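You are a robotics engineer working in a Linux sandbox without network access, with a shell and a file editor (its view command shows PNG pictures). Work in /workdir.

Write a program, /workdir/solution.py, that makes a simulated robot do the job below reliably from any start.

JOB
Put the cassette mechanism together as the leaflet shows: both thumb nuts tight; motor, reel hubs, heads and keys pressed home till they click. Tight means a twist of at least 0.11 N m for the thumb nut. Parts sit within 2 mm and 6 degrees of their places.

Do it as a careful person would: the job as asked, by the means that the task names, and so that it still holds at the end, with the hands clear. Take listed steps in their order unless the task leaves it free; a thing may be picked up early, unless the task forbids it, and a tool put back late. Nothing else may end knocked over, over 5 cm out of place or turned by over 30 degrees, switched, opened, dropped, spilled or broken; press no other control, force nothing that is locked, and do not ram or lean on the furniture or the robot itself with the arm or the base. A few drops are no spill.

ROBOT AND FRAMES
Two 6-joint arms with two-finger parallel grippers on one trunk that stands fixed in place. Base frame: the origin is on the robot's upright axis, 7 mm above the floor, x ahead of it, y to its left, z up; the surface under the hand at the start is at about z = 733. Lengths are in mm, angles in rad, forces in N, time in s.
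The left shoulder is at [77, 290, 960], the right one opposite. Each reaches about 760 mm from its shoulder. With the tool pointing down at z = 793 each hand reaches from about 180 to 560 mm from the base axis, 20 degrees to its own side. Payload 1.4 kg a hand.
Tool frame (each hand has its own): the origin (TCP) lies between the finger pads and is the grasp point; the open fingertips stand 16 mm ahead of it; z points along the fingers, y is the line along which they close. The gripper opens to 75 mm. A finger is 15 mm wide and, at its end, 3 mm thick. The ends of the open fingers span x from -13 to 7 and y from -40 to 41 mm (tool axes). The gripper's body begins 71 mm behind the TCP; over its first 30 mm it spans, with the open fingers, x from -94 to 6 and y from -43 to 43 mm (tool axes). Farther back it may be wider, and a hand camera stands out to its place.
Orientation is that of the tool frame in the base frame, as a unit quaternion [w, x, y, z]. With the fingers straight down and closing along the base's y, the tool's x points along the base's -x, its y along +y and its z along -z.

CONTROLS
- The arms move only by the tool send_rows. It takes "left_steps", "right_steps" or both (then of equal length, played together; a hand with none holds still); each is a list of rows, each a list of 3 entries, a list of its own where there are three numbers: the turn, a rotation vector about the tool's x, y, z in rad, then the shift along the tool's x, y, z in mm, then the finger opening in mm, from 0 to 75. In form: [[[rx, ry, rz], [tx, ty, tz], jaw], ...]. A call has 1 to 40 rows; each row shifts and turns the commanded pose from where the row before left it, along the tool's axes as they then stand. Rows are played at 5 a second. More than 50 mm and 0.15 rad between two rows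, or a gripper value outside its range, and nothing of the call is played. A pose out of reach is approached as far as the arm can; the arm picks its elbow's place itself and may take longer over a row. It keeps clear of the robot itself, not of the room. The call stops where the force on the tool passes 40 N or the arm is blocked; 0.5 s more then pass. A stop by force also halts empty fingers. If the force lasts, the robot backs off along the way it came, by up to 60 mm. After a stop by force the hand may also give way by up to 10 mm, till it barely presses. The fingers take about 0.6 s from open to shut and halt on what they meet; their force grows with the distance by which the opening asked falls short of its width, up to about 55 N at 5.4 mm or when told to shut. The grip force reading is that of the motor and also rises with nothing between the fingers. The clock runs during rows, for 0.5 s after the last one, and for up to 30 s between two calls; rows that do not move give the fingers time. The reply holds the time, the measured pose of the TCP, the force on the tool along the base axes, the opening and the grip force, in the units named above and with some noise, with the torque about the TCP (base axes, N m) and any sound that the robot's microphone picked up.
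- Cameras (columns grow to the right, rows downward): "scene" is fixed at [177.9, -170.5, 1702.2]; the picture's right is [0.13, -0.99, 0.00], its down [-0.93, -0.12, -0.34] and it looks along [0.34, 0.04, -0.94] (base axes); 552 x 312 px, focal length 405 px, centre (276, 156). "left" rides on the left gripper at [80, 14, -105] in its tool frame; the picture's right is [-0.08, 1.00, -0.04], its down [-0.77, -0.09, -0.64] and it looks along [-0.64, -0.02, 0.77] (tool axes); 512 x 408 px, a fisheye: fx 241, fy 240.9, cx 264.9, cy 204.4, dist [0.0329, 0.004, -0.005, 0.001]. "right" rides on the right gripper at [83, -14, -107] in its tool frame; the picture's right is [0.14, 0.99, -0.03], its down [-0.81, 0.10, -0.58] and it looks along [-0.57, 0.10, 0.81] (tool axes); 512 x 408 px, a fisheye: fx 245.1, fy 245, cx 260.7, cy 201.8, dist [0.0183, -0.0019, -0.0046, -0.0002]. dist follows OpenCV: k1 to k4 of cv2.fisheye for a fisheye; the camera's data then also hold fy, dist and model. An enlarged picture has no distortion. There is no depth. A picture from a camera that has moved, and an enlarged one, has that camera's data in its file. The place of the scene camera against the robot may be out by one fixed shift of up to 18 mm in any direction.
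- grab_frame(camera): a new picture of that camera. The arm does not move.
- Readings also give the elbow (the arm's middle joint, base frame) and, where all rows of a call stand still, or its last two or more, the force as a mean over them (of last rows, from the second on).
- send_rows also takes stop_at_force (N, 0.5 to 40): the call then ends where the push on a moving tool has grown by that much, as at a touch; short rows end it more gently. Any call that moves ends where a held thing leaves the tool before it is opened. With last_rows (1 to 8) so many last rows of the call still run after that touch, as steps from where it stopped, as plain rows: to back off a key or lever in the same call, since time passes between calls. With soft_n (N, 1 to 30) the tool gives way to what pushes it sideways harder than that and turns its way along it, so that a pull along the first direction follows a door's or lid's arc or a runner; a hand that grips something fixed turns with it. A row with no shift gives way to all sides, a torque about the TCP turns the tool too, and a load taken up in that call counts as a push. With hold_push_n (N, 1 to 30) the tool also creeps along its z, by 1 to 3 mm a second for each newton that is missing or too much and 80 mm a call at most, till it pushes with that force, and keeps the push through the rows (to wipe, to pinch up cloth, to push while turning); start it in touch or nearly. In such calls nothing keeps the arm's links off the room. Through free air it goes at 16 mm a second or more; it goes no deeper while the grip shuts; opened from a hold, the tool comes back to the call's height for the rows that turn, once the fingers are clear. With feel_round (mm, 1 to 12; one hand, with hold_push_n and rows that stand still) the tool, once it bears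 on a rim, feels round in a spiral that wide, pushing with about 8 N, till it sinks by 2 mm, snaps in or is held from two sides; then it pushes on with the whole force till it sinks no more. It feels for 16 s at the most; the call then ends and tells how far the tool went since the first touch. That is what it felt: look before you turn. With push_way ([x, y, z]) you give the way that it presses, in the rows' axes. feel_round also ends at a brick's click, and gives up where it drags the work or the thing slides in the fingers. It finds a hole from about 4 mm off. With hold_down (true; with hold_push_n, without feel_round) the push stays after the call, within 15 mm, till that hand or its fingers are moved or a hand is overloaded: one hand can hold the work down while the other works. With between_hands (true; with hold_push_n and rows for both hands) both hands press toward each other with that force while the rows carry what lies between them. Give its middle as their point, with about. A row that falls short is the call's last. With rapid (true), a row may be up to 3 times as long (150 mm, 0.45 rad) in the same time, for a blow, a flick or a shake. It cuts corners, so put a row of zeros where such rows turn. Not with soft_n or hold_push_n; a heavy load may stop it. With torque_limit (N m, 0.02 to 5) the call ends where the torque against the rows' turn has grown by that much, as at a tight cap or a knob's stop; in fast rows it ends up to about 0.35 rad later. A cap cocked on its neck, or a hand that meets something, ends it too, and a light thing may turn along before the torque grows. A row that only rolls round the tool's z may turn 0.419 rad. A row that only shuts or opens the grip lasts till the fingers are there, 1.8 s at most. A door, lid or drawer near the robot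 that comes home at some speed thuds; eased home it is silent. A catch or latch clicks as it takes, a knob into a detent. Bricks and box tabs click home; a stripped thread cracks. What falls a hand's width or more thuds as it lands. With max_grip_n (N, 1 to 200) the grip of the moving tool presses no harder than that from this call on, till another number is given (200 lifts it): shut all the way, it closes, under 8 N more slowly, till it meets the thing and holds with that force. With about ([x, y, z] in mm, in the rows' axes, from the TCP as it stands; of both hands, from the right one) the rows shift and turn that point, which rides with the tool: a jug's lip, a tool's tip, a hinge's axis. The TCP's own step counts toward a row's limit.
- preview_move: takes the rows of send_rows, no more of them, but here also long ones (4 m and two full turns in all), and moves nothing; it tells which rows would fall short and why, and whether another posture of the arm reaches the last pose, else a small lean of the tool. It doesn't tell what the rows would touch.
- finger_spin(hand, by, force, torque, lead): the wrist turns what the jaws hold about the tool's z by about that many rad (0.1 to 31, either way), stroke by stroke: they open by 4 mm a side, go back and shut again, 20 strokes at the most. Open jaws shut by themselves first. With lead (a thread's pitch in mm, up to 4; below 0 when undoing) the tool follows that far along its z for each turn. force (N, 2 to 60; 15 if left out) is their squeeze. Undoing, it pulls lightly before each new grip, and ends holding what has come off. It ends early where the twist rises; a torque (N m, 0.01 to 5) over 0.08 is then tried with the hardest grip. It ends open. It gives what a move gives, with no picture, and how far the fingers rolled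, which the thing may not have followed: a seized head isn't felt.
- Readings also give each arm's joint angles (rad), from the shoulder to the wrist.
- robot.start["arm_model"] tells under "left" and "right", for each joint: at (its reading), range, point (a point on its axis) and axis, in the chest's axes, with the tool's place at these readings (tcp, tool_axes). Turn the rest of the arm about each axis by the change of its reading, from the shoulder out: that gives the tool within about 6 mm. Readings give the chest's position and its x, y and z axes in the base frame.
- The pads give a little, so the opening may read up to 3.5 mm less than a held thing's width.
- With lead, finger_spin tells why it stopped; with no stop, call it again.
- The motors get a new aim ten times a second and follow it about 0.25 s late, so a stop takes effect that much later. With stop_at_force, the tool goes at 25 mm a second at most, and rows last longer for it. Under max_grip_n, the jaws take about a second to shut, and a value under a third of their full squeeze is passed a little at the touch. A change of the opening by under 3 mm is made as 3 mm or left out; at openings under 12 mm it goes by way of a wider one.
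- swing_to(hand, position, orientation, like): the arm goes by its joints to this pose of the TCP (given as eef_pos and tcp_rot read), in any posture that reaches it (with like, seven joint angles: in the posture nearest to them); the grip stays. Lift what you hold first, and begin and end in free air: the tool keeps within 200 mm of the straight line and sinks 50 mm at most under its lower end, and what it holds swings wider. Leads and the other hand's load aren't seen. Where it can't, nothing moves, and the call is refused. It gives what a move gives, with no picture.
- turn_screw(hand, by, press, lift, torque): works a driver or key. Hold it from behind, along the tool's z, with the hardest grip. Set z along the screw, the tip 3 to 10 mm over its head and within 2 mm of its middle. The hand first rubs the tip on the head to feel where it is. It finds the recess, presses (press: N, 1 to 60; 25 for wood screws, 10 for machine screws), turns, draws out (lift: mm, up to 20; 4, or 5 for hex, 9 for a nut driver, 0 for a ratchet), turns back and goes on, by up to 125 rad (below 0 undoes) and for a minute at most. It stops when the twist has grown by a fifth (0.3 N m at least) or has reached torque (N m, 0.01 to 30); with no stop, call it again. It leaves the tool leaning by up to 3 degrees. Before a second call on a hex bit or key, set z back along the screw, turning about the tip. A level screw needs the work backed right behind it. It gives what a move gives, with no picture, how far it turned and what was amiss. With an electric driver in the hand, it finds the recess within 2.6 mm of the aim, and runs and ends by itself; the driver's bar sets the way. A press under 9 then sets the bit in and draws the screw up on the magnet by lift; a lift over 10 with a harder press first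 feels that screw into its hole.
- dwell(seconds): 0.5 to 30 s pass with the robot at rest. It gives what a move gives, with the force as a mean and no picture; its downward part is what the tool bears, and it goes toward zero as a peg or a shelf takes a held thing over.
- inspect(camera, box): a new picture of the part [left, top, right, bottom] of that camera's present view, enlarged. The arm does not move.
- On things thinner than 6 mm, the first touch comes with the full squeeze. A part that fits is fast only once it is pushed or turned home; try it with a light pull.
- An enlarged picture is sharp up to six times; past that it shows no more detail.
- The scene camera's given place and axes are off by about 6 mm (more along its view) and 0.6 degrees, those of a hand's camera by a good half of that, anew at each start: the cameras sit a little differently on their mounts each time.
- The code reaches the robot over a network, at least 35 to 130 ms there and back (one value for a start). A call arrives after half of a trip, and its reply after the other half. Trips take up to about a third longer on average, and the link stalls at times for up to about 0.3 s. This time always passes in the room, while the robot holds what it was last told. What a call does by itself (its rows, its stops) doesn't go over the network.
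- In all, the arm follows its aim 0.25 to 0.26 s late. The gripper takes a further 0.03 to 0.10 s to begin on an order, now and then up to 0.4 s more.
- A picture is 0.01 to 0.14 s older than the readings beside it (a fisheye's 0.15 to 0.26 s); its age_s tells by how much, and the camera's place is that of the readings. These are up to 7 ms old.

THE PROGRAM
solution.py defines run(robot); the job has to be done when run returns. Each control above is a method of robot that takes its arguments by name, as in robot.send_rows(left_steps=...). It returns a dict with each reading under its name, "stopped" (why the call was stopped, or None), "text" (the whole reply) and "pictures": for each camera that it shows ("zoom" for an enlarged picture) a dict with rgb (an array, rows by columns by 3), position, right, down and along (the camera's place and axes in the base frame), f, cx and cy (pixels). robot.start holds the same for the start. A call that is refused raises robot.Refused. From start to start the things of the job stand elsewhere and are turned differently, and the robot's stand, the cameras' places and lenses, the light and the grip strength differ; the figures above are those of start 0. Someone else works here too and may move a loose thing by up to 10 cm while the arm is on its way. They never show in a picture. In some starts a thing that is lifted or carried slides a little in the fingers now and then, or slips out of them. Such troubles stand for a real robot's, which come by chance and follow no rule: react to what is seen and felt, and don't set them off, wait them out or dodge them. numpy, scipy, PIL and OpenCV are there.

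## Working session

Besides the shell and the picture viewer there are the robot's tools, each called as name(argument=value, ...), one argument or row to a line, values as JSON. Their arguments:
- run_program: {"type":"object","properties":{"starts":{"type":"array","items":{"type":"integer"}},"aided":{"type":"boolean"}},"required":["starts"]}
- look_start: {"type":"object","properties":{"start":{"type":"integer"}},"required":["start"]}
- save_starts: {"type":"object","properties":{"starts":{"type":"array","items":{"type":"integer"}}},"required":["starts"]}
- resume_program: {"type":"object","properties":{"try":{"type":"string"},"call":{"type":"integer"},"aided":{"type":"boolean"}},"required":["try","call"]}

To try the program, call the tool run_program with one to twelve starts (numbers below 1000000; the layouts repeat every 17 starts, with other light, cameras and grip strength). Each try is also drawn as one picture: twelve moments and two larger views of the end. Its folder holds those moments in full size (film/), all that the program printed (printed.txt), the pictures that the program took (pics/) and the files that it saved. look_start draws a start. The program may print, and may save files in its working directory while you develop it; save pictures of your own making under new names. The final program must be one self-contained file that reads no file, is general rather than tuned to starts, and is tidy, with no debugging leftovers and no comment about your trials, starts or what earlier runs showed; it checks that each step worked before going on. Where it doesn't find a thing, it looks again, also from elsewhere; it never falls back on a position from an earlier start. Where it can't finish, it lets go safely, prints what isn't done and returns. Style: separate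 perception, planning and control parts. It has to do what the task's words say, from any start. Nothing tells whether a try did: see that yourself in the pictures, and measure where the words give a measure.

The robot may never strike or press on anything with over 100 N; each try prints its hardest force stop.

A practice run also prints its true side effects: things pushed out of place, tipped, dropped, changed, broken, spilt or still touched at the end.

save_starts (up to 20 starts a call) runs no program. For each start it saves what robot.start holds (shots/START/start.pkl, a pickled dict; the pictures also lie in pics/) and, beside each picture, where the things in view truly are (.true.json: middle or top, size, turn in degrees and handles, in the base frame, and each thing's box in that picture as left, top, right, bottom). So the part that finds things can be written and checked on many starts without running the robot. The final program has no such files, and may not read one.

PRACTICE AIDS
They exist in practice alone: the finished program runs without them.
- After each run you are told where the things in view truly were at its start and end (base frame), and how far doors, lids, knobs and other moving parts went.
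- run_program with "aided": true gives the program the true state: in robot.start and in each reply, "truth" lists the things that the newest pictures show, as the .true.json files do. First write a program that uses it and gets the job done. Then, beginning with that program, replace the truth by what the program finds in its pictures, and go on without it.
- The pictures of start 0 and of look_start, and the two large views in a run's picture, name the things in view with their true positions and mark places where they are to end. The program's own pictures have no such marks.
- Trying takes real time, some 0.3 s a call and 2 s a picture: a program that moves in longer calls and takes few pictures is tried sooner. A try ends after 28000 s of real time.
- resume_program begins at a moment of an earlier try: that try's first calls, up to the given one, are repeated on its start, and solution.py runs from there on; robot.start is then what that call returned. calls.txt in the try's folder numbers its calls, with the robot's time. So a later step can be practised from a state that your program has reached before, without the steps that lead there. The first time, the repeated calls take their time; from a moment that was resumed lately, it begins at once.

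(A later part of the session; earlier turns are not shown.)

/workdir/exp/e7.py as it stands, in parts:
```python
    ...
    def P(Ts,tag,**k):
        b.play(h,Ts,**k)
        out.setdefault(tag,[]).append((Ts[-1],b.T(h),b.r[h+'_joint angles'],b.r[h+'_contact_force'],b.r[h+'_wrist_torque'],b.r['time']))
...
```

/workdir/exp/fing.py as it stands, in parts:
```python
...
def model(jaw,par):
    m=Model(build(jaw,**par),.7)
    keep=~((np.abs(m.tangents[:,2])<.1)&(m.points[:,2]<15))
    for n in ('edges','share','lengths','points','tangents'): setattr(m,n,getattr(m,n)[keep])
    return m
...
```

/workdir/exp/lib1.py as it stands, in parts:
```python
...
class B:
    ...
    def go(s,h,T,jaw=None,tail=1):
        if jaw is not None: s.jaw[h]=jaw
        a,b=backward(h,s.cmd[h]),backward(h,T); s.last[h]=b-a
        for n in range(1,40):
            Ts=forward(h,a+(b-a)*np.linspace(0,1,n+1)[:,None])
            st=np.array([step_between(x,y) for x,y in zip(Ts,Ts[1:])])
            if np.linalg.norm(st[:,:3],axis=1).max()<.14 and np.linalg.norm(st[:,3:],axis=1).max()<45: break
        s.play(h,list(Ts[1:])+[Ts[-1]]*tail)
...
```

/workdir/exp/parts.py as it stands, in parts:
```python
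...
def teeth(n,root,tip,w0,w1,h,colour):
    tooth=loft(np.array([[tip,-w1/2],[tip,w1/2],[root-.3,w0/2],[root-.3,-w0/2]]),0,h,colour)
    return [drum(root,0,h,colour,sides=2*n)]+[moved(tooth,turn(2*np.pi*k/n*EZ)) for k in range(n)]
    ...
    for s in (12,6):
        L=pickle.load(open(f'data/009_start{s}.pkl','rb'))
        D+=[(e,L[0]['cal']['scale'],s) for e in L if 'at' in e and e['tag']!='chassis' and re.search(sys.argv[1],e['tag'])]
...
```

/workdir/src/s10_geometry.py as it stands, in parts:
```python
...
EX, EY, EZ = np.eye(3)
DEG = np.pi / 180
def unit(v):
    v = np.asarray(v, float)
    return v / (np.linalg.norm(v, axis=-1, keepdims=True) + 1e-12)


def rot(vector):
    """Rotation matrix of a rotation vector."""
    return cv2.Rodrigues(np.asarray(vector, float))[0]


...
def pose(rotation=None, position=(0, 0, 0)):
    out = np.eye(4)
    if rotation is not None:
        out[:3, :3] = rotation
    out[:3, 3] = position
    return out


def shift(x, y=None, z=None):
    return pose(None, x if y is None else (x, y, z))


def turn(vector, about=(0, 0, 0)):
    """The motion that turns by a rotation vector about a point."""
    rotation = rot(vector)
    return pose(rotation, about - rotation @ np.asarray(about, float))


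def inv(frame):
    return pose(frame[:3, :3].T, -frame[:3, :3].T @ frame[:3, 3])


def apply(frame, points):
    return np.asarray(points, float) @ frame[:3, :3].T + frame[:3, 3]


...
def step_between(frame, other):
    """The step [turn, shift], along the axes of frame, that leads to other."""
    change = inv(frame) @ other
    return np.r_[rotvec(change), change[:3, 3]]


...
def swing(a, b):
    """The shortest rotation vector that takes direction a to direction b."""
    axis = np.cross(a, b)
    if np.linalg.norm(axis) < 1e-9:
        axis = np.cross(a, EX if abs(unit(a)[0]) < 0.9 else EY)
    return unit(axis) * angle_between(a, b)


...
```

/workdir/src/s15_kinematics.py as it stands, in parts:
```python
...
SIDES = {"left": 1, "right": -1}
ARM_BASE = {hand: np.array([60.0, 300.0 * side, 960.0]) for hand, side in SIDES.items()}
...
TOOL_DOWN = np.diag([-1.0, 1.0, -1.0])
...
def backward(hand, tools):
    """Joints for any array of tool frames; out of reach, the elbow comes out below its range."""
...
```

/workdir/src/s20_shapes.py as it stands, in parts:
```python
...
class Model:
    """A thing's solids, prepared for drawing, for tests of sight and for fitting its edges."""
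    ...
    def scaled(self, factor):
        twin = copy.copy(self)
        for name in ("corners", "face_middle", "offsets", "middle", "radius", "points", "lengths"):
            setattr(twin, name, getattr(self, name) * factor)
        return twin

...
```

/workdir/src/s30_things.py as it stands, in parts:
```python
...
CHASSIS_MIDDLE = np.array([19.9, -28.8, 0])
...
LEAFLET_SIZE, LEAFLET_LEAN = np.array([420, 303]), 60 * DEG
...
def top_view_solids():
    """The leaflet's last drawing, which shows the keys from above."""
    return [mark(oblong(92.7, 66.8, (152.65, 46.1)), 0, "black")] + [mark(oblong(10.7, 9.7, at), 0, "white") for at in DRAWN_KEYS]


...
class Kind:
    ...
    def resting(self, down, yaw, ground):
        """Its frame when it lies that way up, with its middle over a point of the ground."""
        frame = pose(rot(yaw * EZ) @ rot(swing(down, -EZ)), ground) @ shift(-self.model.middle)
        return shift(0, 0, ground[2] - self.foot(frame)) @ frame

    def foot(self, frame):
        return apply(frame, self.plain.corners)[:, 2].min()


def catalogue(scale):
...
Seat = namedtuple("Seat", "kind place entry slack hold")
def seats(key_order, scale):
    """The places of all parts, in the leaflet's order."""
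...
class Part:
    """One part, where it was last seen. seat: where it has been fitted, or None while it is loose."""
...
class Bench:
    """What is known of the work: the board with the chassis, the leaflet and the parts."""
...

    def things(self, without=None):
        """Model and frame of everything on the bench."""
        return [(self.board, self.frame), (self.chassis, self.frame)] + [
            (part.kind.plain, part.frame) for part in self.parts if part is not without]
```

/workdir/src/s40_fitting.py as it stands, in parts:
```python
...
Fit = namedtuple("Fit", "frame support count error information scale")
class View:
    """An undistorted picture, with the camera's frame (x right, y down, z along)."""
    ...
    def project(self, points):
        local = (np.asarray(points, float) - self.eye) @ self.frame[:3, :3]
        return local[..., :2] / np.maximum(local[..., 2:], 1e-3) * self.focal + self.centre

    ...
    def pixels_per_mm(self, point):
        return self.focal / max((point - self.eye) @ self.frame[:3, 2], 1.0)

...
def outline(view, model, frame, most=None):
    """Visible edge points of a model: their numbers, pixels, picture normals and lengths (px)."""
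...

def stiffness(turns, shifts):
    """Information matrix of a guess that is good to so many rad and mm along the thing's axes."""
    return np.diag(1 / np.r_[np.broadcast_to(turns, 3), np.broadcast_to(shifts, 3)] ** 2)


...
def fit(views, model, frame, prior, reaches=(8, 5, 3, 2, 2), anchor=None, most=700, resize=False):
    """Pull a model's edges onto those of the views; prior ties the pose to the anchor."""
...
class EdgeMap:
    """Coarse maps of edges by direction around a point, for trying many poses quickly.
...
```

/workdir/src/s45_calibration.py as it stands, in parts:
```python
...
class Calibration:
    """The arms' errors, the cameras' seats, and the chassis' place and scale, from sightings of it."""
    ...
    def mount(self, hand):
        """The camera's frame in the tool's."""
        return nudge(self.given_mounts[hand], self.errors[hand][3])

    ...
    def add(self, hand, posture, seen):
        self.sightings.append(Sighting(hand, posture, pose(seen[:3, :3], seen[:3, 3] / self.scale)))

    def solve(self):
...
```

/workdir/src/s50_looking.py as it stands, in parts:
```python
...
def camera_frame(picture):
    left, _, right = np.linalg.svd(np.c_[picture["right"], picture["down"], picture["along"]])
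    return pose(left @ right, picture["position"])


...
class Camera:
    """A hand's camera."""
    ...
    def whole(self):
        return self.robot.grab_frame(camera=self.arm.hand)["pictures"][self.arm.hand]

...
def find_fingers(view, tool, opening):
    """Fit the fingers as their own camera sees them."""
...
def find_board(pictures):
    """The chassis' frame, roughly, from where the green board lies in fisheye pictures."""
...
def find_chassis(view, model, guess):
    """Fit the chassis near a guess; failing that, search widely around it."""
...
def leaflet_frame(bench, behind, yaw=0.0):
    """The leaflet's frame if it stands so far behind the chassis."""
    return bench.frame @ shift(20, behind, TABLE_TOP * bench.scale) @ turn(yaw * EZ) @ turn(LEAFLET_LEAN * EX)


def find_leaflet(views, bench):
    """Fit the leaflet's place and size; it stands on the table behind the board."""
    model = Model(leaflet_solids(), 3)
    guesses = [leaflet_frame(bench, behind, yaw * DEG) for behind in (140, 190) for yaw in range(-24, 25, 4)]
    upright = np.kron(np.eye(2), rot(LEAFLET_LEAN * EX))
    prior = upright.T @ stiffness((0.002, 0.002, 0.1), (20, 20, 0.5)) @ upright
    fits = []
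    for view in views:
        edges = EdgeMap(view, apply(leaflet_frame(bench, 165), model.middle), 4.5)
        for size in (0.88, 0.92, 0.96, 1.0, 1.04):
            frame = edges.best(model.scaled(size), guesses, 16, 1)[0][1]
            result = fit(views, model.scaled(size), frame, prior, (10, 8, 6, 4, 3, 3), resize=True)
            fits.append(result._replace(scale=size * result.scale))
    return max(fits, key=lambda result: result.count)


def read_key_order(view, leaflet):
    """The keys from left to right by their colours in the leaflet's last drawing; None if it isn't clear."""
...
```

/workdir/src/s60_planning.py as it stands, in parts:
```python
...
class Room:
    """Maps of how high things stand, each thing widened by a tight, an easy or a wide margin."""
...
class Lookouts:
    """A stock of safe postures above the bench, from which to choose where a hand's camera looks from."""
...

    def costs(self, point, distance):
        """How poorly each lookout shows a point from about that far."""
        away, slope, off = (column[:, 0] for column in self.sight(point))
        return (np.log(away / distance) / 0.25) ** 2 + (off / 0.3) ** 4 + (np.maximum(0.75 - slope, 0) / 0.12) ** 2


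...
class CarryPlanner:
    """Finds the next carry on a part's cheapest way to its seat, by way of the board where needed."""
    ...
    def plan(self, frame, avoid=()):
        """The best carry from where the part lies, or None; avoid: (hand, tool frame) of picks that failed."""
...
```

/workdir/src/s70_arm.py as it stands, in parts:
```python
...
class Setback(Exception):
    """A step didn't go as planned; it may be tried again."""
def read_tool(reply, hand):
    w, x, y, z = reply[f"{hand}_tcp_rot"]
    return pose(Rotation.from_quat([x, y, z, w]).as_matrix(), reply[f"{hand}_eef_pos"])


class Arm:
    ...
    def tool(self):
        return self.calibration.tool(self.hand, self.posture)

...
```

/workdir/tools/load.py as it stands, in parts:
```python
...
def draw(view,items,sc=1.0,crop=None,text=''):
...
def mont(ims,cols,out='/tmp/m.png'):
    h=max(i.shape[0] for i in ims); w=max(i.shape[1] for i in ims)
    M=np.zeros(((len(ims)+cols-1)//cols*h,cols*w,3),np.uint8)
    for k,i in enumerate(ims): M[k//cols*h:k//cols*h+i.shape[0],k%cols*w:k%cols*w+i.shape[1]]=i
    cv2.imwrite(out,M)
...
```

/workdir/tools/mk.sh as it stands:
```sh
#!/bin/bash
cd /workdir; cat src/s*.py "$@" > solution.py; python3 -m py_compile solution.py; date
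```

```bash
cd /workdir; python3 - <<'E'
p='src/s40_fitting.py'; s=open(p).read()
s=s.replace('''def stiffness(turns, shifts):
    """Information matrix of a guess that is good to so many rad and mm along the thing's axes."""
    return np.diag(1 / np.r_[np.broadcast_to(turns, 3), np.broadcast_to(shifts, 3)] ** 2)
''','''def stiffness(turns, shifts, frame=np.eye(4)):
    """Information matrix of a guessed frame that is good to so many rad and mm along the axes it is given in."""
    change = np.kron(np.eye(2), frame[:3, :3])
    return change.T / np.r_[np.broadcast_to(turns, 3), np.broadcast_to(shifts, 3)] ** 2 @ change
''')
open(p,'w').write(s)
p='src/s50_looking.py'; s=open(p).read()
s=s.replace('''    upright = np.kron(np.eye(2), rot(LEAFLET_LEAN * EX))
    prior = upright.T @ stiffness((0.002, 0.002, 0.1), (20, 20, 0.5)) @ upright
''','''    prior = stiffness((0.002, 0.002, 0.1), (20, 20, 0.5), guesses[0])
''')
open(p,'w').write(s)
p='src/s60_planning.py'; s=open(p).read()
s=s.replace('''    def costs(self, point, distance):
        """How poorly each lookout shows a point from about that far."""''','''    def costs(self, point, distance, steepness=0.75):
        """How poorly each lookout shows a point from about that far, and at least that steeply."""''')
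s=s.replace("np.maximum(0.75 - slope, 0)","np.maximum(steepness - slope, 0)")
open(p,'w').write(s)
p='src/s30_things.py'; s=open(p).read()
s=s.replace('''    def things(self, without=None):''','''    def screens(self, without=None):
        return [(part.kind.plain, part.frame, 0.6) for part in self.parts if part is not without]

    def things(self, without=None):''')
open(p,'w').write(s)
E
cat > src/s55_parts.py <<'E'
# =====================================================================================
# PERCEPTION: finding the parts
# =====================================================================================


def fit_part(views, kind, frame, prior, anchor=None, off=1.2):
    """Fit a part from a frame that is about off mm wrong: first its plain shape, then its teeth."""
    anchor = frame if anchor is None else anchor
    reach = max(4, off * max(view.pixels_per_mm(frame[:3, 3]) for view in views))
    frame = fit(views, kind.plain, frame, prior, np.geomspace(reach, 3.5, 4), anchor, 350).frame
    if kind.plain is not kind.model:
        phases = [turn(2 * np.pi * k / 4 / kind.repeats * EZ) for k in range(4)]
        frame = max((fit(views, kind.model, frame @ phase, prior, (reach / 2 + 1, 3), anchor @ phase, 350)
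                     for phase in phases), key=lambda result: result.support).frame
    if kind.round:
        anchor = anchor @ turn(step_between(anchor, frame)[2] * EZ)
    return fit(views, kind.model, frame, prior, (3, 2, 2), anchor)


def refind_lying(view, kind, frame):
    """Fit a part that should lie about as it was seen before."""
    edges = EdgeMap(view, apply(frame, kind.model.middle), max(0.6, kind.model.radius / 50))
    prior = stiffness((0.04, 0.04, 0.2), (6, 6, 1.5), frame)
    guesses = [shift(0, 0, rise) @ frame for rise in (-4, 0, 4)]
    return max((fit_part([view], kind, guess, prior, frame) for _, guess in edges.best(kind.plain, guesses, 22, 2)),
               key=lambda result: result.support)


def refind_held(view, kind, frame, tool):
    """Fit a part in the fingers, between whose pads it may have slid or turned."""
    prior = stiffness((0.05, 0.1, 0.05), (2, 0.5, 2), inv(tool) @ frame)
    result = fit_part([view], kind, frame, prior)
    if result.support > 0.7:
        return result
    edges = EdgeMap(view, apply(frame, kind.model.middle), max(0.6, kind.model.radius / 50), level=False)
    guesses = [shift(depth * unit(frame[:3, 3] - view.eye)) @ turn(degrees * DEG * tool[:3, 1], apply(tool, (0, 0, 12))) @ frame
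               for degrees in range(-24, 25, 6) for depth in (-5, 0, 5)]
    return max([result] + [fit_part([view], kind, guess, prior, frame) for _, guess in edges.best(kind.plain, guesses, 16, 3)],
               key=lambda result: result.support)


E
cat > src/s80_station.py <<'E'
# =====================================================================================
# CONTROL: moving about the bench and looking round
# =====================================================================================


def raised_posture(hand, place, yaw):
    side = SIDES[hand]
    return backward(hand, pose(rot(side * yaw * EZ) @ rot(-0.45 * EY) @ TOOL_DOWN, np.multiply(place, (1, side, 1))))


class Station:
    """The two arms with their cameras at the bench. One arm works at a time, while the other waits aside."""

    OVERVIEW = {hand: raised_posture(hand, (330, 330, 1040), -0.35) for hand in SIDES}
    ASIDE = {hand: raised_posture(hand, (290, 450, 1040), 0.3) for hand in SIDES}

    def __init__(self, robot):
        start = robot.start
        self.calibration = Calibration({hand: inv(read_tool(start, hand)) @ camera_frame(start["pictures"][hand])
                                        for hand in SIDES})
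        self.arms = {hand: Arm(robot, hand, self.calibration) for hand in SIDES}
        self.cameras = {hand: Camera(robot, arm) for hand, arm in self.arms.items()}
        self.at_work = set(SIDES)
        self.bench = self.lookouts = None

    def room(self, without=None):
        return Room(self.bench, self.calibration, without)

    def travel(self, hand, goal, held=None):
        """Go to a posture by a clear route."""
        for other in self.at_work - {hand}:
            self.step_aside(other)
        self.at_work.add(hand)
        self._go(hand, goal, held)

    def step_aside(self, hand):
        self._go(hand, self.ASIDE[hand])
        self.at_work.discard(hand)

    def _go(self, hand, goal, held=None):
        arm = self.arms[hand]
        load = apply(inv(arm.tool) @ held.frame, held.kind.plain.corners[::3]) if held else ()
        route = self.room(held).route(hand, arm.joints, goal, arm.opening, load)
        if route is None:
            raise Setback(f"the {hand} arm has no clear way")
        arm.go(route)

    def set_bench(self, behind=None, leaflet=None):
        """Take the bench to be where the calibration has it; an unseen leaflet is taken to stand close behind."""
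        self.bench = Bench(self.calibration.chassis, self.calibration.scale, leaflet)
        if leaflet is None:
            self.bench.leaflet = Fit(leaflet_frame(self.bench, behind), 0, 0, 0, None, 1.3)
        room = self.room()
        self.lookouts = {hand: Lookouts(hand, room) for hand in SIDES}

    def get_bearings(self):
        """Find the board, and learn the errors of both arms by looking at the chassis from many sides."""
        for hand, arm in self.arms.items():
            arm.go([self.OVERVIEW[hand]])
        self.calibration.chassis = find_board([camera.whole() for camera in self.cameras.values()])
        for hand, arm in self.arms.items():
            arm.go([self.ASIDE[hand]])
        self.at_work.clear()
        self.set_bench(behind=70)
        for hand in sorted(SIDES, key=lambda hand: np.linalg.norm(ARM_BASE[hand] - self.bench.frame[:3, 3])):
            self._calibrate(hand)

    def _calibrate(self, hand):
        arm, calibration = self.arms[hand], self.calibration
        visited, sightings, fingers = [], 0, 0
        while sightings < 9 or fingers < 2:
            if len(visited) > 18:
                raise Setback(f"the {hand} camera can't make out the chassis and its own fingers")
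            middle, lookouts = apply(calibration.chassis, CHASSIS_MIDDLE), self.lookouts[hand]
            costs = lookouts.costs(middle, (330, 260, 180)[sightings % 3], (0.75, 0.6)[sightings % 2])
            if visited:
                costs -= 2.5 * np.linalg.norm(lookouts.joints[:, None] - visited, axis=2).min(1)
            visited.append(lookouts.joints[costs.argmin()])
            arm.opening = 75 - 20 * (fingers == 1)
            self.travel(hand, visited[-1])
            if fingers < 2:
                fingers += self._sight_fingers(hand)
            view = self.cameras[hand].view(middle, 135 if sightings else 190)
            seen = find_chassis(view, self.bench.chassis.scaled(calibration.scale / self.bench.scale), calibration.chassis)
            if seen.support > 0.55 and seen.count > 120:
                calibration.add(hand, arm.posture, inv(view.frame) @ seen.frame)
                sightings += 1
                if sightings in (1, 3, 9):
                    calibration.solve()
                    self.set_bench(behind=115)

    def _sight_fingers(self, hand):
        arm = self.arms[hand]
        view = self.cameras[hand].view(apply(arm.tool, (0, 0, 0)), 25 + 0.6 * arm.width)
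        seen = find_fingers(view, arm.tool, arm.width)
        if seen.support > 0.6:
            doubt = np.linalg.inv(seen.information) + np.linalg.inv(stiffness(0.002, 0.15))
            self.calibration.finger_fits.append(
                (hand, inv(view.frame) @ seen.frame, np.linalg.cholesky(np.linalg.inv(doubt)).T))
        return seen.support > 0.6

    def views_of(self, point, radius, distance, steepness=0.75, hands=tuple(SIDES)):
        """Views of a point from one lookout after another, each from a new side."""
        eyes = []
        while True:
            options = []
            for hand in hands:
                lookouts = self.lookouts[hand]
                costs = lookouts.costs(point, distance, steepness) + 1.5 * (hand not in self.at_work)
                costs += 0.4 * np.abs(lookouts.joints - self.arms[hand].joints).max(1)
                for eye in eyes:
                    costs += 6 * np.exp(8 * (unit(lookouts.cameras[:, :3, 3] - point) @ unit(eye - point) - 1))
                options.append((costs.min(), hand, costs.argmin()))
            _, hand, best = min(options)
            self.arms[hand].opening = 75
            self.travel(hand, self.lookouts[hand].joints[best])
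            view = self.cameras[hand].view(point, radius)
            eyes.append(view.eye)
            yield view

    def read_leaflet(self):
        """Find the leaflet, and read from it in which order the keys go."""
        views, leaflet = [], None
        for view in itertools.islice(self.views_of(apply(leaflet_frame(self.bench, 170), (15, 150, 0)), 300, 480, 0), 5):
            views = views[-1:] + [view]
            leaflet = find_leaflet(views, self.bench)
            if leaflet.support > 0.55 and leaflet.count > 200:
                break
        else:
            raise Setback("the leaflet wasn't found")
        self.set_bench(leaflet=leaflet)
        drawing = apply(leaflet.frame, leaflet.scale * Model(top_view_solids()).middle)
        orders = []
        for view in itertools.islice(self.views_of(drawing, 75, 280, 0), 6):
            order = read_key_order(view, leaflet)
            if order and order in orders:
                return order
            orders.append(order)
        raise Setback("the order of the keys couldn't be read from the leaflet")


E
cat > exp/dbg.py <<'E'
import pickle, time, os, traceback
np.set_printoptions(precision=2,suppress=True,linewidth=170)
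class Spy:
    def __init__(s,robot):
        s.robot=robot; s.start=robot.start; s.Refused=robot.Refused; s.n=0; s.truth={}; s.r=robot.start; s.note(robot.start); s.verbose=False
    def note(s,r):
        for t in r.get('truth') or []:
            L=s.truth.setdefault(t['name'],[])
            L[:]=[u for u in L if np.linalg.norm(np.subtract(u['centre'],t['centre']))>6 and t['name'] in('reel gear','thumb nut','reel hub')]+[t]
        if 'truth' in r: s.fresh=r['truth']
    def __getattr__(s,name):
        def call(**k):
            s.n+=1; r=getattr(s.robot,name)(**k); s.note(r)
            if 'time' in r:
                s.r=r
                odd=[l for l in r['text'].split('\n') if not l.startswith(('left','right_','right joints','time','chest'))]
                if odd or r['stopped']: print(f'   #{s.n} REPLY',r['stopped'],odd)
            return r
        return call
def overlay(view,items,name):
    im=view.rgb[...,::-1].copy()
    for k,(m,T) in enumerate(items):
        px=np.round(outline(view,m,T)[1]).astype(int); im[px[:,1],px[:,0]]=[(255,0,255),(255,255,0),(0,0,255)][k%3]
    os.makedirs('ov',exist_ok=True); cv2.putText(im,f'{SPY.n} {name}',(3,14),0,.5,(0,255,255),1); cv2.imwrite(f'ov/{SPY.n:04d}_{name.split()[0]}.jpg',im,[1,93])
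def st(a,b): return step_between(a,b)/[DEG,DEG,DEG,1,1,1]
def say(*a): print(f"#{SPY.n} t={SPY.r.get('time',0):.0f} cpu={time.process_time():.0f}",*a,flush=True)
def state(S):
    c=S.calibration; b=S.bench
    return dict(mounts=c.given_mounts,errors=c.errors,chassis=c.chassis,scale=c.scale,leaflet=tuple(b.leaflet),frame=b.frame,
      parts=[(p.kind.name,p.frame,p.seat and tuple(p.seat)) for p in b.parts],lens={h:k.lens for h,k in S.cameras.items()},
      arms={h:(a.command,a.play,a.opening) for h,a in S.arms.items()},at_work=S.at_work,truth=SPY.truth)
E
cat > exp/e8.py <<'E'
def run(robot):
    global SPY
    SPY=Spy(robot); S=Station(SPY)
    fc=find_chassis
    def f2(v,m,g):
        r=fc(v,m,g); say('chassis',round(r.support,2),int(r.count),st(g,r.frame),int(np.linalg.norm(v.eye-g[:3,3]))); overlay(v,[(m,r.frame)],'chassis'); return r
    globals()['find_chassis']=f2
    S.get_bearings(); c=S.calibration; say(c.chassis[:3,3],c.scale)
    for h in SIDES: print((c.errors[h]/c.UNITS).ravel())
    print('res',np.std([st(c.chassis,c.tool(s.hand,s.posture)@c.mount(s.hand)@pose(s.seen[:3,:3],s.seen[:3,3]*c.scale)) for s in c.sightings],0))
    say(S.read_leaflet(),S.bench.leaflet.support,S.bench.leaflet.scale,[len(l.joints) for l in S.lookouts.values()])
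    for h in list(S.at_work): S.step_aside(h)
    say('done',SPY.truth['deck plate'][0]['size'][0]/130)
    pickle.dump(state(S),open('state.pkl','wb'))
    pickle.dump(([tuple((s.hand,tuple(s.posture),s.seen)) for s in c.sightings],c.finger_fits),open('sight.pkl','wb'))
E
cat > tools/fake.py <<'E'
exec(open('/workdir/tools/load.py').read())
def restore(path):
    d=pickle.load(open(path,'rb')); c=Calibration(d['mounts']); c.errors=d['errors']; c.chassis=d['chassis']; c.scale=d['scale']
    b=Bench(d['frame'],d['scale'],Fit(*d['leaflet']))
    for n,f,s in d['parts']: b.parts.append(Part(b.kinds[n],f)); b.parts[-1].seat=s and Seat(*s)
    return c,b,d
E
cat > /tmp/a.py <<'E'
exec(open('/workdir/tools/load.py').read())
L=pickle.load(open(f'data/008_start0.pkl','rb')); c=L[0]['cal']
class R: start=pickle.load(open('shots/0/start.pkl','rb'))
S=Station(R); S.calibration.chassis=c['chassis']; t=time.time(); S.set_bench(behind=70); print(time.time()-t,[len(l.joints) for l in S.lookouts.values()])
t=time.time(); r=S.room(); print(time.time()-t, S.ASIDE,S.OVERVIEW)
for h in SIDES:
  for d in (330,260,180):
    l=S.lookouts[h]; k=l.costs(apply(c['chassis'],CHASSIS_MIDDLE),d); t=time.time(); print(np.sort(k)[[0,10,50]],len(r.route(h,S.ASIDE[h],l.joints[k.argmin()],75)),time.time()-t)
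b=S.bench
for name,down in (('reel gear',-EZ),('deck plate',-EZ),('play head',-EY),('erase head',EX),('reel hub',unit([10.7,0,3.9])),('play key',-EZ)):
    k=b.kinds[name]; seat=[s for s in seats(['record key','play key','wind key','stop key'],b.scale) if s.kind==name][0]
    t=time.time(); P=CarryPlanner(r,k,b.frame@shift(seat.place)); f=k.resting(down,1.,np.array([450,150,b.board_top]))
    for i in range(4):
        p=P.plan(f)
        if p is None: print(name,None); break
        print(name,p.hand,round(float(p.cost),1),p.opening,(f@p.grasp)[:3,2],None if p.goal is None else (p.goal[:3,3],p.goal[2,:3]),round(time.time()-t,2))
        if p.goal is None: break
        dn=k.stands[(k.stands@p.goal[2,:3]).argmin()]; f=turn(swing(p.goal[:3,:3]@dn,-EZ),apply(p.goal,k.model.middle))@p.goal; f=shift(0,0,b.board_top-k.foot(f))@f
E
python3 /tmp/a.py
```

```text
0.44774770736694336 [1252, 1159]
0.018474340438842773 {'left': array([ 0.61, -0.2 ,  1.78,  1.13,  0.14,  0.29]), 'right': array([-0.61, -0.2 ,  1.78,  1.13, -0.14, -0.29])} {'left': array([ 0.17, -0.2 ,  1.77,  1.17,  0.22,  0.48]), 'right': array([-0.17, -0.2 ,  1.77,  1.17, -0.22, -0.48])}
[0.12 0.68 2.45] 3 0.0015380382537841797
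[0.03 1.44 3.96] 3 0.0013310909271240234
[1.78 5.06 9.82] 3 0.0013279914855957031
[0.01 0.31 1.19] 3 0.0012900829315185547
[0.03 0.59 1.96] 3 0.0012061595916748047
[1.28 2.87 5.63] 3 0.001134634017944336
reel gear right 3.3 20.56 [ 0.37  0.34 -0.87] None 0.04
deck plate left 9.9 14.608 [ 0.  0. -1.] (array([418.71,  62.17, 739.92]), array([0., 0., 1.])) 0.22
deck plate right 2.3 14.608 [ 0.26 -0.22 -0.94] None 0.23
play head None
erase head None
reel hub left 22.0 19.887999999999998 [-0.27 -0.42 -0.87] (array([ 389.52, -213.52,  740.86]), array([-0.5 ,  0.  ,  0.87])) 0.18
reel hub right 2.4 19.887999999999998 [ 0.   -0.17 -0.98] None 0.19
play key left 3.8 29.2 [ 0.27  0.42 -0.87] None 0.04
```

```bash
cd /workdir; python3 - <<'E'
p='exp/dbg.py'; s=open(p).read()
s=s.replace("class Spy:","""_print=print
def print(*a,**k):
    with open('log.txt','a') as f: _print(*a,file=f)
class Spy:""")
open(p,'w').write(s)
E
tools/mk.sh exp/dbg.py exp/e8.py
```

```text
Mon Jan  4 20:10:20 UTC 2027
```

run_program(
  starts=[0,4,9,16],
  aided=true,
)

```text
start 0: the program ran to its end; ended at 126 s after 55 calls; force stops 0; side effects: none; picture: runs/013_start0/film.png
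truly, at the start (base frame, mm): flywheel middle [533.0, 22.0, 748.0], turned -99.0 degrees; idler gear middle [393.0, -320.0, 748.0], turned -163.0 degrees; cam gear middle [615.0, 214.0, 748.0], turned -29.0 degrees; reel gear middle [399.0, 223.0, 748.0], turned -168.0 degrees; reel gear middle [608.0, 130.0, 748.0], turned -8.0 degrees; deck plate middle [415.0, 109.0, 755.0], turned 91.0 degrees; pinch roller middle [493.0, -437.0, 747.0], turned -122.0 degrees; drive motor middle [344.0, 61.0, 750.0], turned -54.0 degrees; thumb nut middle [428.0, -25.0, 747.0], turned 99.0 degrees; thumb nut middle [398.0, -389.0, 747.0], turned 2.0 degrees; reel hub middle [473.0, -471.0, 740.0], turned -107.0 degrees; play head middle [624.0, -77.0, 747.0], turned -178.0 degrees; erase head middle [588.0, -223.0, 746.0], turned -142.0 degrees; record key cap middle [387.0, -249.0, 748.0], turned 7.0 degrees; wind key cap middle [502.0, -300.0, 748.0], turned -79.0 degrees; play key cap middle [348.0, -42.0, 740.0], turned 159.0 degrees
truly, at the end (base frame, mm): flywheel middle [533.0, 22.0, 748.0], turned -99.0 degrees; idler gear middle [393.0, -320.0, 748.0], turned -163.0 degrees; cam gear middle [615.0, 214.0, 748.0], turned -29.0 degrees; reel gear middle [399.0, 223.0, 748.0], turned -168.0 degrees; reel gear middle [608.0, 130.0, 748.0], turned -8.0 degrees; deck plate middle [415.0, 109.0, 755.0], turned 91.0 degrees; pinch roller middle [493.0, -437.0, 747.0], turned -122.0 degrees; drive motor middle [344.0, 61.0, 750.0], turned -54.0 degrees; thumb nut middle [428.0, -25.0, 747.0], turned 99.0 degrees; reel hub middle [659.0, -117.0, 739.0], turned -130.0 degrees; thumb nut middle [398.0, -389.0, 747.0], turned 2.0 degrees; reel hub middle [473.0, -471.0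, 740.0], turned -107.0 degrees; play head middle [624.0, -77.0, 747.0], turned -178.0 degrees; erase head middle [588.0, -223.0, 746.0], turned -142.0 degrees; record key cap middle [387.0, -249.0, 748.0], turned 7.0 degrees; wind key cap middle [502.0, -300.0, 748.0], turned -79.0 degrees

start 4: the program ran to its end; ended at 119 s after 56 calls; force stops 0; side effects: none; picture: runs/013_start4/film.png
truly, at the start (base frame, mm): flywheel middle [455.0, 347.0, 746.0], turned -111.0 degrees; idler gear middle [528.0, 337.0, 737.0], turned 86.0 degrees; cam gear middle [496.0, 148.0, 746.0], turned -112.0 degrees; reel gear middle [537.0, 28.0, 746.0], turned 172.0 degrees; reel gear middle [344.0, 332.0, 746.0], turned 49.0 degrees; deck plate middle [303.0, 221.0, 754.0], turned 86.0 degrees; pinch roller middle [340.0, -228.0, 745.0], turned -15.0 degrees; drive motor middle [237.0, 112.0, 749.0], turned -72.0 degrees; thumb nut middle [390.0, 126.0, 745.0], turned 115.0 degrees; reel hub middle [531.0, -220.0, 747.0], turned 93.0 degrees; thumb nut middle [337.0, -98.0, 745.0], turned -107.0 degrees; reel hub middle [467.0, -259.0, 747.0], turned 68.0 degrees; play head middle [601.0, -189.0, 736.0], turned -134.0 degrees; erase head middle [322.0, 43.0, 744.0], turned -167.0 degrees; record key cap middle [490.0, -177.0, 746.0], turned 133.0 degrees; wind key cap middle [334.0, -160.0, 746.0], turned 166.0 degrees
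truly, at the end (base frame, mm): flywheel middle [455.0, 347.0, 746.0], turned -111.0 degrees; idler gear middle [528.0, 337.0, 737.0], turned 86.0 degrees; cam gear middle [496.0, 148.0, 746.0], turned -112.0 degrees; reel gear middle [537.0, 28.0, 746.0], turned 172.0 degrees; reel gear middle [344.0, 332.0, 746.0], turned 49.0 degrees; deck plate middle [303.0, 221.0, 754.0], turned 86.0 degrees; pinch roller middle [340.0, -228.0, 745.0], turned -15.0 degrees; drive motor middle [237.0, 112.0, 749.0], turned -72.0 degrees; thumb nut middle [390.0, 126.0, 745.0], turned 115.0 degrees; reel hub middle [531.0, -220.0, 747.0], turned 93.0 degrees; thumb nut middle [337.0, -98.0, 745.0], turned -107.0 degrees; reel hub middle [467.0, -259.0, 747.0], turned 68.0 degrees; play head middle [601.0, -189.0, 736.0], turned -134.0 degrees; erase head middle [322.0, 43.0, 744.0], turned -167.0 degrees; record key cap middle [490.0, -177.0, 746.0], turned 133.0 degrees; wind key cap middle [334.0, -160.0, 746.0], turned 166.0 degrees

start 9: the program ran to its end; ended at 115 s after 56 calls; force stops 0; side effects: none; picture: runs/013_start9/film.png
truly, at the start (base frame, mm): flywheel middle [365.0, 261.0, 748.0], turned 91.0 degrees; idler gear middle [308.0, -5.0, 748.0], turned -72.0 degrees; cam gear middle [461.0, 278.0, 748.0], turned 144.0 degrees; reel gear middle [174.0, 424.0, 740.0], turned -119.0 degrees; reel gear middle [322.0, 338.0, 748.0], turned -39.0 degrees; deck plate middle [260.0, 298.0, 756.0], turned -83.0 degrees; pinch roller middle [569.0, -256.0, 739.0], turned -100.0 degrees; drive motor middle [184.0, 320.0, 747.0], turned -66.0 degrees; thumb nut middle [305.0, 28.0, 748.0], turned -112.0 degrees; reel hub middle [297.0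, -192.0, 749.0], turned 139.0 degrees; thumb nut middle [424.0, 266.0, 748.0], turned -4.0 degrees; reel hub middle [326.0, -228.0, 749.0], turned -107.0 degrees; play head middle [288.0, -84.0, 748.0], turned -65.0 degrees; erase head middle [348.0, -282.0, 738.0], turned 146.0 degrees; record key cap middle [235.0, -67.0, 745.0], turned 19.0 degrees; play key cap middle [276.0, 173.0, 749.0], turned 87.0 degrees
truly, at the end (base frame, mm): flywheel middle [365.0, 261.0, 748.0], turned 91.0 degrees; idler gear middle [308.0, -5.0, 748.0], turned -72.0 degrees; cam gear middle [461.0, 278.0, 748.0], turned 144.0 degrees; reel gear middle [174.0, 424.0, 740.0], turned -119.0 degrees; reel gear middle [322.0, 338.0, 748.0], turned -39.0 degrees; deck plate middle [260.0, 298.0, 756.0], turned -83.0 degrees; pinch roller middle [569.0, -256.0, 739.0], turned -100.0 degrees; drive motor middle [184.0, 320.0, 747.0], turned -66.0 degrees; thumb nut middle [305.0, 28.0, 748.0], turned -112.0 degrees; reel hub middle [297.0, -192.0, 749.0], turned 139.0 degrees; thumb nut middle [424.0, 266.0, 748.0], turned -4.0 degrees; reel hub middle [326.0, -228.0, 749.0], turned -107.0 degrees; play head middle [288.0, -84.0, 748.0], turned -65.0 degrees; erase head middle [348.0, -282.0, 738.0], turned 146.0 degrees; record key cap middle [235.0, -67.0, 745.0], turned 19.0 degrees; play key cap middle [276.0, 173.0, 749.0], turned 87.0 degrees

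start 16: the program ran to its end; ended at 114 s after 54 calls; force stops 0; side effects: none; picture: runs/013_start16/film.png
truly, at the start (base frame, mm): flywheel middle [442.0, -128.0, 746.0], turned -107.0 degrees; idler gear middle [564.0, 146.0, 746.0], turned 164.0 degrees; cam gear middle [394.0, 74.0, 746.0], turned 105.0 degrees; reel gear middle [324.0, 31.0, 746.0], turned -131.0 degrees; reel gear middle [422.0, 365.0, 746.0], turned 60.0 degrees; deck plate middle [310.0, 129.0, 754.0], turned 128.0 degrees; drive motor middle [438.0, -20.0, 754.0], turned -104.0 degrees; thumb nut middle [649.0, -303.0, 745.0], turned -98.0 degrees; thumb nut middle [644.0, -372.0, 736.0], turned -19.0 degrees; reel hub middle [557.0, -261.0, 747.0], turned 135.0 degrees; play head middle [333.0, 181.0, 745.0], turned 98.0 degrees; record key cap middle [726.0, -203.0, 746.0], turned 178.0 degrees; play key cap middle [747.0, -79.0, 746.0], turned 26.0 degrees; wind key cap middle [496.0, -157.0, 746.0], turned 108.0 degrees; stop key cap middle [532.0, -211.0, 746.0], turned 92.0 degrees; cassette parts board middle [522.0, 4.0, 740.0], turned -52.0 degrees
truly, at the end (base frame, mm): flywheel middle [442.0, -128.0, 746.0], turned -107.0 degrees; idler gear middle [564.0, 146.0, 746.0], turned 164.0 degrees; cam gear middle [394.0, 74.0, 746.0], turned 105.0 degrees; reel gear middle [324.0, 31.0, 746.0], turned -131.0 degrees; reel gear middle [422.0, 365.0, 746.0], turned 60.0 degrees; deck plate middle [310.0, 129.0, 754.0], turned 128.0 degrees; pinch roller middle [693.0, 43.0, 736.0], turned 35.0 degrees; drive motor middle [438.0, -20.0, 754.0], turned -104.0 degrees; thumb nut middle [649.0, -303.0, 745.0], turned -98.0 degrees; reel hub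 middle [678.0, -5.0, 747.0], turned -179.0 degrees; thumb nut middle [644.0, -372.0, 736.0], turned -19.0 degrees; reel hub middle [557.0, -261.0, 747.0], turned 135.0 degrees; play head middle [333.0, 181.0, 745.0], turned 98.0 degrees; erase head middle [638.0, -145.0, 744.0], turned 170.0 degrees; record key cap middle [726.0, -203.0, 746.0], turned 178.0 degrees; play key cap middle [747.0, -79.0, 746.0], turned 26.0 degrees
```

```bash
cd /workdir; cat runs/013_start0/log.txt | cut -c1-220; for s in 4 9 16; do grep chassis runs/013_start$s/log.txt | awk '{printf "%s ",$5}'; tail -3 runs/013_start$s/log.txt; done; ls runs/013_start0 runs/013_start0/pics | head -20
```

```text
#9 t=12 cpu=2 chassis 0.78 146 [ 2.36 -0.58  0.65 17.58 17.75 -8.99] 339
#12 t=21 cpu=3 chassis 0.79 207 [-2.43 -0.52 -0.35  3.51  6.12 -5.63] 247
#14 t=25 cpu=3 chassis 0.7 172 [ 0.42 -1.85 -0.    5.88  6.69  2.73] 253
#16 t=31 cpu=4 chassis 0.75 211 [-0.15  0.02  0.02  1.29 -1.12  0.05] 414
#18 t=36 cpu=5 chassis 0.77 197 [ 0.49  0.97  0.21 -0.71 -0.71  0.66] 273
#20 t=41 cpu=5 chassis 0.78 187 [ 0.56  0.91  0.3   0.58 -0.14  0.68] 257
#22 t=44 cpu=5 chassis 0.71 188 [ 0.56  0.62  0.06 -1.    0.23  1.67] 390
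#24 t=48 cpu=5 chassis 0.71 177 [ 0.08  0.26  0.1  -1.14 -0.28  0.91] 338
#26 t=51 cpu=5 chassis 0.75 180 [-0.12  1.03  0.13 -0.34  0.18  0.75] 176
#30 t=61 cpu=6 chassis 0.76 143 [ 0.64  1.64  1.47 -8.09  0.98  1.91] 354
#33 t=67 cpu=8 chassis 0.76 203 [-0.21  0.05  0.26  1.   -1.18  0.17] 301
#35 t=73 cpu=8 chassis 0.76 191 [ 0.03 -0.02  0.08  2.18 -1.1  -1.14] 258
#37 t=82 cpu=9 chassis 0.85 199 [ 0.48 -0.29  0.03  0.68  0.63 -1.73] 398
#39 t=89 cpu=9 chassis 0.83 222 [ 0.11 -0.42  0.   -0.16  0.08 -1.26] 233
#41 t=93 cpu=9 chassis 0.69 213 [ 0.11  0.14 -0.06 -0.63 -0.12  0.28] 219
#43 t=98 cpu=9 chassis 0.76 203 [-0.06  0.27  0.04 -0.27 -0.38  0.58] 389
#45 t=101 cpu=10 chassis 0.73 190 [-0.05  0.08 -0.2   1.33 -1.92  0.01] 267
#47 t=106 cpu=10 chassis 0.73 207 [ 0.09  0.03 -0.07 -0.04  0.26  0.1 ] 235
#47 t=106 cpu=10 [554.98 -89.   747.  ] 0.9347142702217037
[-0.   -0.06 -0.01 -0.1   2.68  1.7   0.    0.05  0.02  0.37  1.01 -0.   -0.08 -0.03  0.   -0.01 -0.04 -0.05  0.03  0.02  0.08  3.35  0.25  4.07  0.13 -0.18 -0.12 -0.58
 -0.64 -0.16]
[ 0.   -0.47  0.21  1.79  1.12  5.01 -0.    0.06 -0.    0.61  1.45 -0.   -0.1  -0.03  0.   -0.02 -0.03 -0.05  0.4  -0.13 -0.34  2.02 -2.56 -0.55 -0.22 -0.04 -0.04  0.58
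  0.64  0.16]
res [0.21 0.32 0.07 0.4  0.44 0.48]
#54 t=122 cpu=11 ['record key', 'wind key', 'play key', 'stop key'] 0.8127142529766628 0.9533488621514468 [1292, 1244]
#55 t=126 cpu=11 done 0.9307692307692308
0.74 0.81 0.78 0.73 0.79 0.75 0.74 0.68 0.69 0.78 0.79 0.87 0.76 0.85 0.72 0.77 0.76 0.78 res [0.29 0.34 0.13 0.53 0.49 0.45]
#55 t=115 cpu=12 ['record key', 'wind key', 'play key', 'stop key'] 0.7960934900690991 0.9983508802842905 [1175, 1219]
#56 t=119 cpu=12 done 0.9923076923076923
0.81 0.74 0.74 0.78 0.85 0.8 0.86 0.83 0.78 0.82 0.82 0.8 0.82 0.75 0.79 0.88 0.72 0.78 res [0.34 0.37 0.17 0.59 0.46 0.74]
#55 t=111 cpu=13 ['record key', 'play key', 'wind key', 'stop key'] 0.8095957585268239 0.9729503645772651 [1121, 1205]
#56 t=115 cpu=13 done 0.9461538461538461
0.76 0.77 0.71 0.71 0.71 0.76 0.7 0.69 0.77 0.81 0.76 0.78 0.79 0.81 0.76 0.82 0.82 0.86 res [0.15 0.16 0.1  0.65 0.37 0.38]
#53 t=109 cpu=11 ['record key', 'play key', 'wind key', 'stop key'] 0.8407953286833585 0.9904161686497184 [1206, 1253]
#54 t=114 cpu=11 done 0.9769230769230769
runs/013_start0:
calls.txt
film
film.png
log.txt
ov
pics
printed.txt
sight.pkl
solution.py
state.pkl

runs/013_start0/pics:
000_left.json
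000_left.png
000_right.json
000_right.png
000_scene.json
000_scene.png
003_left.json
```

```bash
cd /workdir
cat > /tmp/a.py <<'E'
exec(open('/workdir/tools/load.py').read())
N={'drive motor':'motor'}
for s in (12,6,8):
    L=pickle.load(open(f'data/009_start{s}.pkl','rb')); K=catalogue(L[0]['cal']['scale']); R={}
    for e in L:
        if 'at' not in e or e['tag']=='chassis': continue
        k=K[N.get(e['tag'],e['tag'].replace(' cap',''))]; v=View(e['pic'],e['frame'])
        em=EdgeMap(v,e['at'],max(.9,k.model.radius/45))
        H=[pose(rot(y*DEG*EZ)@rot(swing(d,-EZ)),e['at'])@shift(-k.model.middle) for d in (k.rests if 'head' in k.name else k.rests[:1]) for y in (range(0,360,12) if not k.round else [0])]
        f=max((fit_part([v],k,T,stiffness((.05,.05,.2),10,T)) for _,T in em.best(k.plain,H,30,3)),key=lambda f:f.support)
        m=np.zeros(v.rgb.shape[:2],np.uint8)
        for so in k.plain.solids: cv2.fillConvexPoly(m,cv2.convexHull(v.project(apply(f.frame,np.vstack([so.low,so.high])*L[0]['cal']['scale'])).astype(np.int32)),1)
        if m.sum()<10: continue
        c=np.log(np.median(v.rgb[m>0],0)+10.)
        R.setdefault(k.name,[]).append([f.support,f.count,c[0]-c[1],c[2]-c[1],c.mean()])
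    for n,r in R.items():
        r=np.array(r); g=r[r[:,0]>.55]
        print(s,f'{n:13}',np.sort(r[:,0])[[0,len(r)//2,-1]],*((g[:,2:].min(0),g[:,2:].max(0)) if len(g) else ()))
E
python3 /tmp/a.py | sort -k2,3
```

```text
12 cam gear      [0.87 0.89 0.91] [ 0.26 -1.24  4.72] [ 0.27 -1.02  4.97]
6 cam gear      [0.89 0.91 0.93] [ 0.16 -1.22  4.54] [ 0.17 -0.95  4.81]
8 cam gear      [0.83 0.85 0.85] [ 0.26 -0.88  4.88] [ 0.28 -0.74  5.07]
12 deck plate    [0.63 0.92 0.97] [ 0.11 -0.14  4.67] [ 0.13 -0.1   5.17]
6 deck plate    [0.35 0.41 0.74] [0.05 0.01 5.01] [0.07 0.02 5.1 ]
8 deck plate    [0.23 0.97 0.98] [ 0.05 -0.07  4.69] [ 0.19 -0.02  5.53]
12 erase head    [0.85 0.88 0.89] [ 0.45 -0.41  4.19] [ 0.55 -0.26  4.54]
6 erase head    [0.76 0.8  0.82] [ 0.05 -1.    3.53] [ 0.46 -0.19  4.52]
8 erase head    [0.83 0.9  0.91] [ 0.46 -0.25  4.15] [ 0.63 -0.02  4.77]
8 flywheel      [0.2  0.75 0.86] [ 0.12 -0.1   4.92] [ 0.14 -0.08  5.26]
6 flywheel      [0.26 0.33 0.77] [ 0.05 -0.07  5.3 ] [ 0.05 -0.07  5.3 ]
12 flywheel      [0.79 0.82 0.88] [ 0.1  -0.22  4.89] [ 0.12 -0.18  5.33]
12 idler gear    [0.86 0.87 0.88] [-0.37  0.25  4.1 ] [-0.19  0.3   4.75]
6 idler gear    [0.84 0.87 0.88] [-0.3   0.38  3.86] [-0.24  0.47  4.3 ]
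8 idler gear    [0.81 0.83 0.87] [-0.25  0.25  4.12] [-0.07  0.38  4.36]
6 motor         [0.19 0.23 0.26]
8 motor         [0.2  0.36 0.52]
12 motor         [0.54 0.67 0.92] [ 0.29 -0.56  4.54] [ 0.57 -0.47  4.78]
12 pinch roller  [0.92 0.98 0.98] [ 0.12 -0.54  3.21] [ 0.24 -0.22  3.8 ]
6 pinch roller  [0.95 0.96 0.96] [ 0.06 -0.44  3.38] [ 0.11 -0.04  4.  ]
8 pinch roller  [0.96 0.96 0.97] [ 0.11 -0.38  3.21] [ 0.22 -0.02  4.06]
12 play head     [0.65 0.68 0.73] [ 0.11 -0.21  4.66] [ 0.13 -0.18  4.74]
6 play head     [0.37 0.73 0.77] [ 0.08 -0.21  4.48] [ 0.17 -0.14  4.75]
8 play head     [0.78 0.84 0.87] [ 0.02 -0.27  4.37] [ 0.22 -0.07  4.74]
6 play key      [0.74 0.83 0.88] [-0.63 -0.43  3.79] [-0.45 -0.34  4.63]
12 record key    [0.92 0.96 0.97] [ 0.85 -0.56  4.26] [ 1.28 -0.3   4.87]
6 record key    [0.84 0.85 0.88] [ 0.55 -0.48  4.02] [ 0.96 -0.18  4.67]
8 record key    [0.81 0.91 0.94] [0.79 0.05 4.11] [1.31 0.17 4.74]
12 reel gear     [0.76 0.83 0.89] [ 0.09 -0.21  5.19] [ 0.13 -0.18  5.36]
6 reel gear     [0.38 0.85 0.9 ] [ 0.04 -0.1   5.11] [ 0.07 -0.07  5.38]
8 reel gear     [0.74 0.79 0.83] [ 0.1  -0.13  5.24] [ 0.19 -0.1   5.48]
12 reel hub      [0.47 0.63 0.81] [ 0.   -0.23  3.62] [ 0.1  -0.16  4.23]
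6 reel hub      [0.4  0.48 0.7 ] [ 0.   -0.09  3.5 ] [ 0.1  -0.03  4.11]
8 reel hub      [0.43 0.74 0.81] [ 0.11 -0.12  3.53] [ 0.21 -0.04  4.04]
12 thumb nut     [0.56 0.71 0.75] [ 0.04 -1.36  3.87] [ 0.35 -0.8   5.09]
6 thumb nut     [0.63 0.75 0.78] [ 0.01 -0.8   4.11] [ 0.28 -0.39  5.17]
8 thumb nut     [0.46 0.69 0.71] [ 0.12 -1.2   4.12] [ 0.43 -0.61  5.13]
12 wind key      [0.78 0.83 0.85] [ 0.08 -0.2   4.63] [ 0.09 -0.14  4.97]
6 wind key      [0.77 0.83 0.84] [ 0.02 -0.04  4.57] [ 0.06 -0.01  4.93]
8 wind key      [0.73 0.84 0.91] [-0.01 -0.19  3.89] [ 0.14 -0.03  4.8 ]
```

```bash
cd /workdir; cat > /tmp/a.py <<'E'
exec(open('/workdir/tools/load.py').read())
N={'drive motor':'motor'}; ims=[]
for s in (12,6,8):
    L=pickle.load(open(f'data/009_start{s}.pkl','rb')); K=catalogue(L[0]['cal']['scale']); R={}
    for tag,ks in (('reel hub',(0,3,8)),('drive motor',(0,4)),('thumb nut',(1,)),('play head',(2,))):
      es=[e for e in L if e['tag']==tag]
      for i in ks:
        e=es[i]
        k=K[N.get(e['tag'],e['tag'].replace(' cap',''))]; v=View(e['pic'],e['frame'])
        em=EdgeMap(v,e['at'],max(.9,k.model.radius/45))
        H=[pose(rot(y*DEG*EZ)@rot(swing(d,-EZ)),e['at'])@shift(-k.model.middle) for d in (k.rests if 'head' in k.name else k.rests[:1]) for y in (range(0,360,12) if not k.round else [0])]
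        f=max((fit_part([v],k,T,stiffness((.05,.05,.2),10,T)) for _,T in em.best(k.plain,H,30,3)),key=lambda f:f.support)
        v.rgb=(255*(v.rgb/255.)**.7).astype(np.uint8); m=k.model; sc=260/(2.3*m.radius*v.pixels_per_mm(f.frame[:3,3]))
        ims.append(draw(v,[(m,f.frame)],sc,(v.project(apply(f.frame,m.middle)),260),f'{s} {f.support:.2f}'))
mont(ims,7)
E
python3 /tmp/a.py
```

```text
(no output)
```

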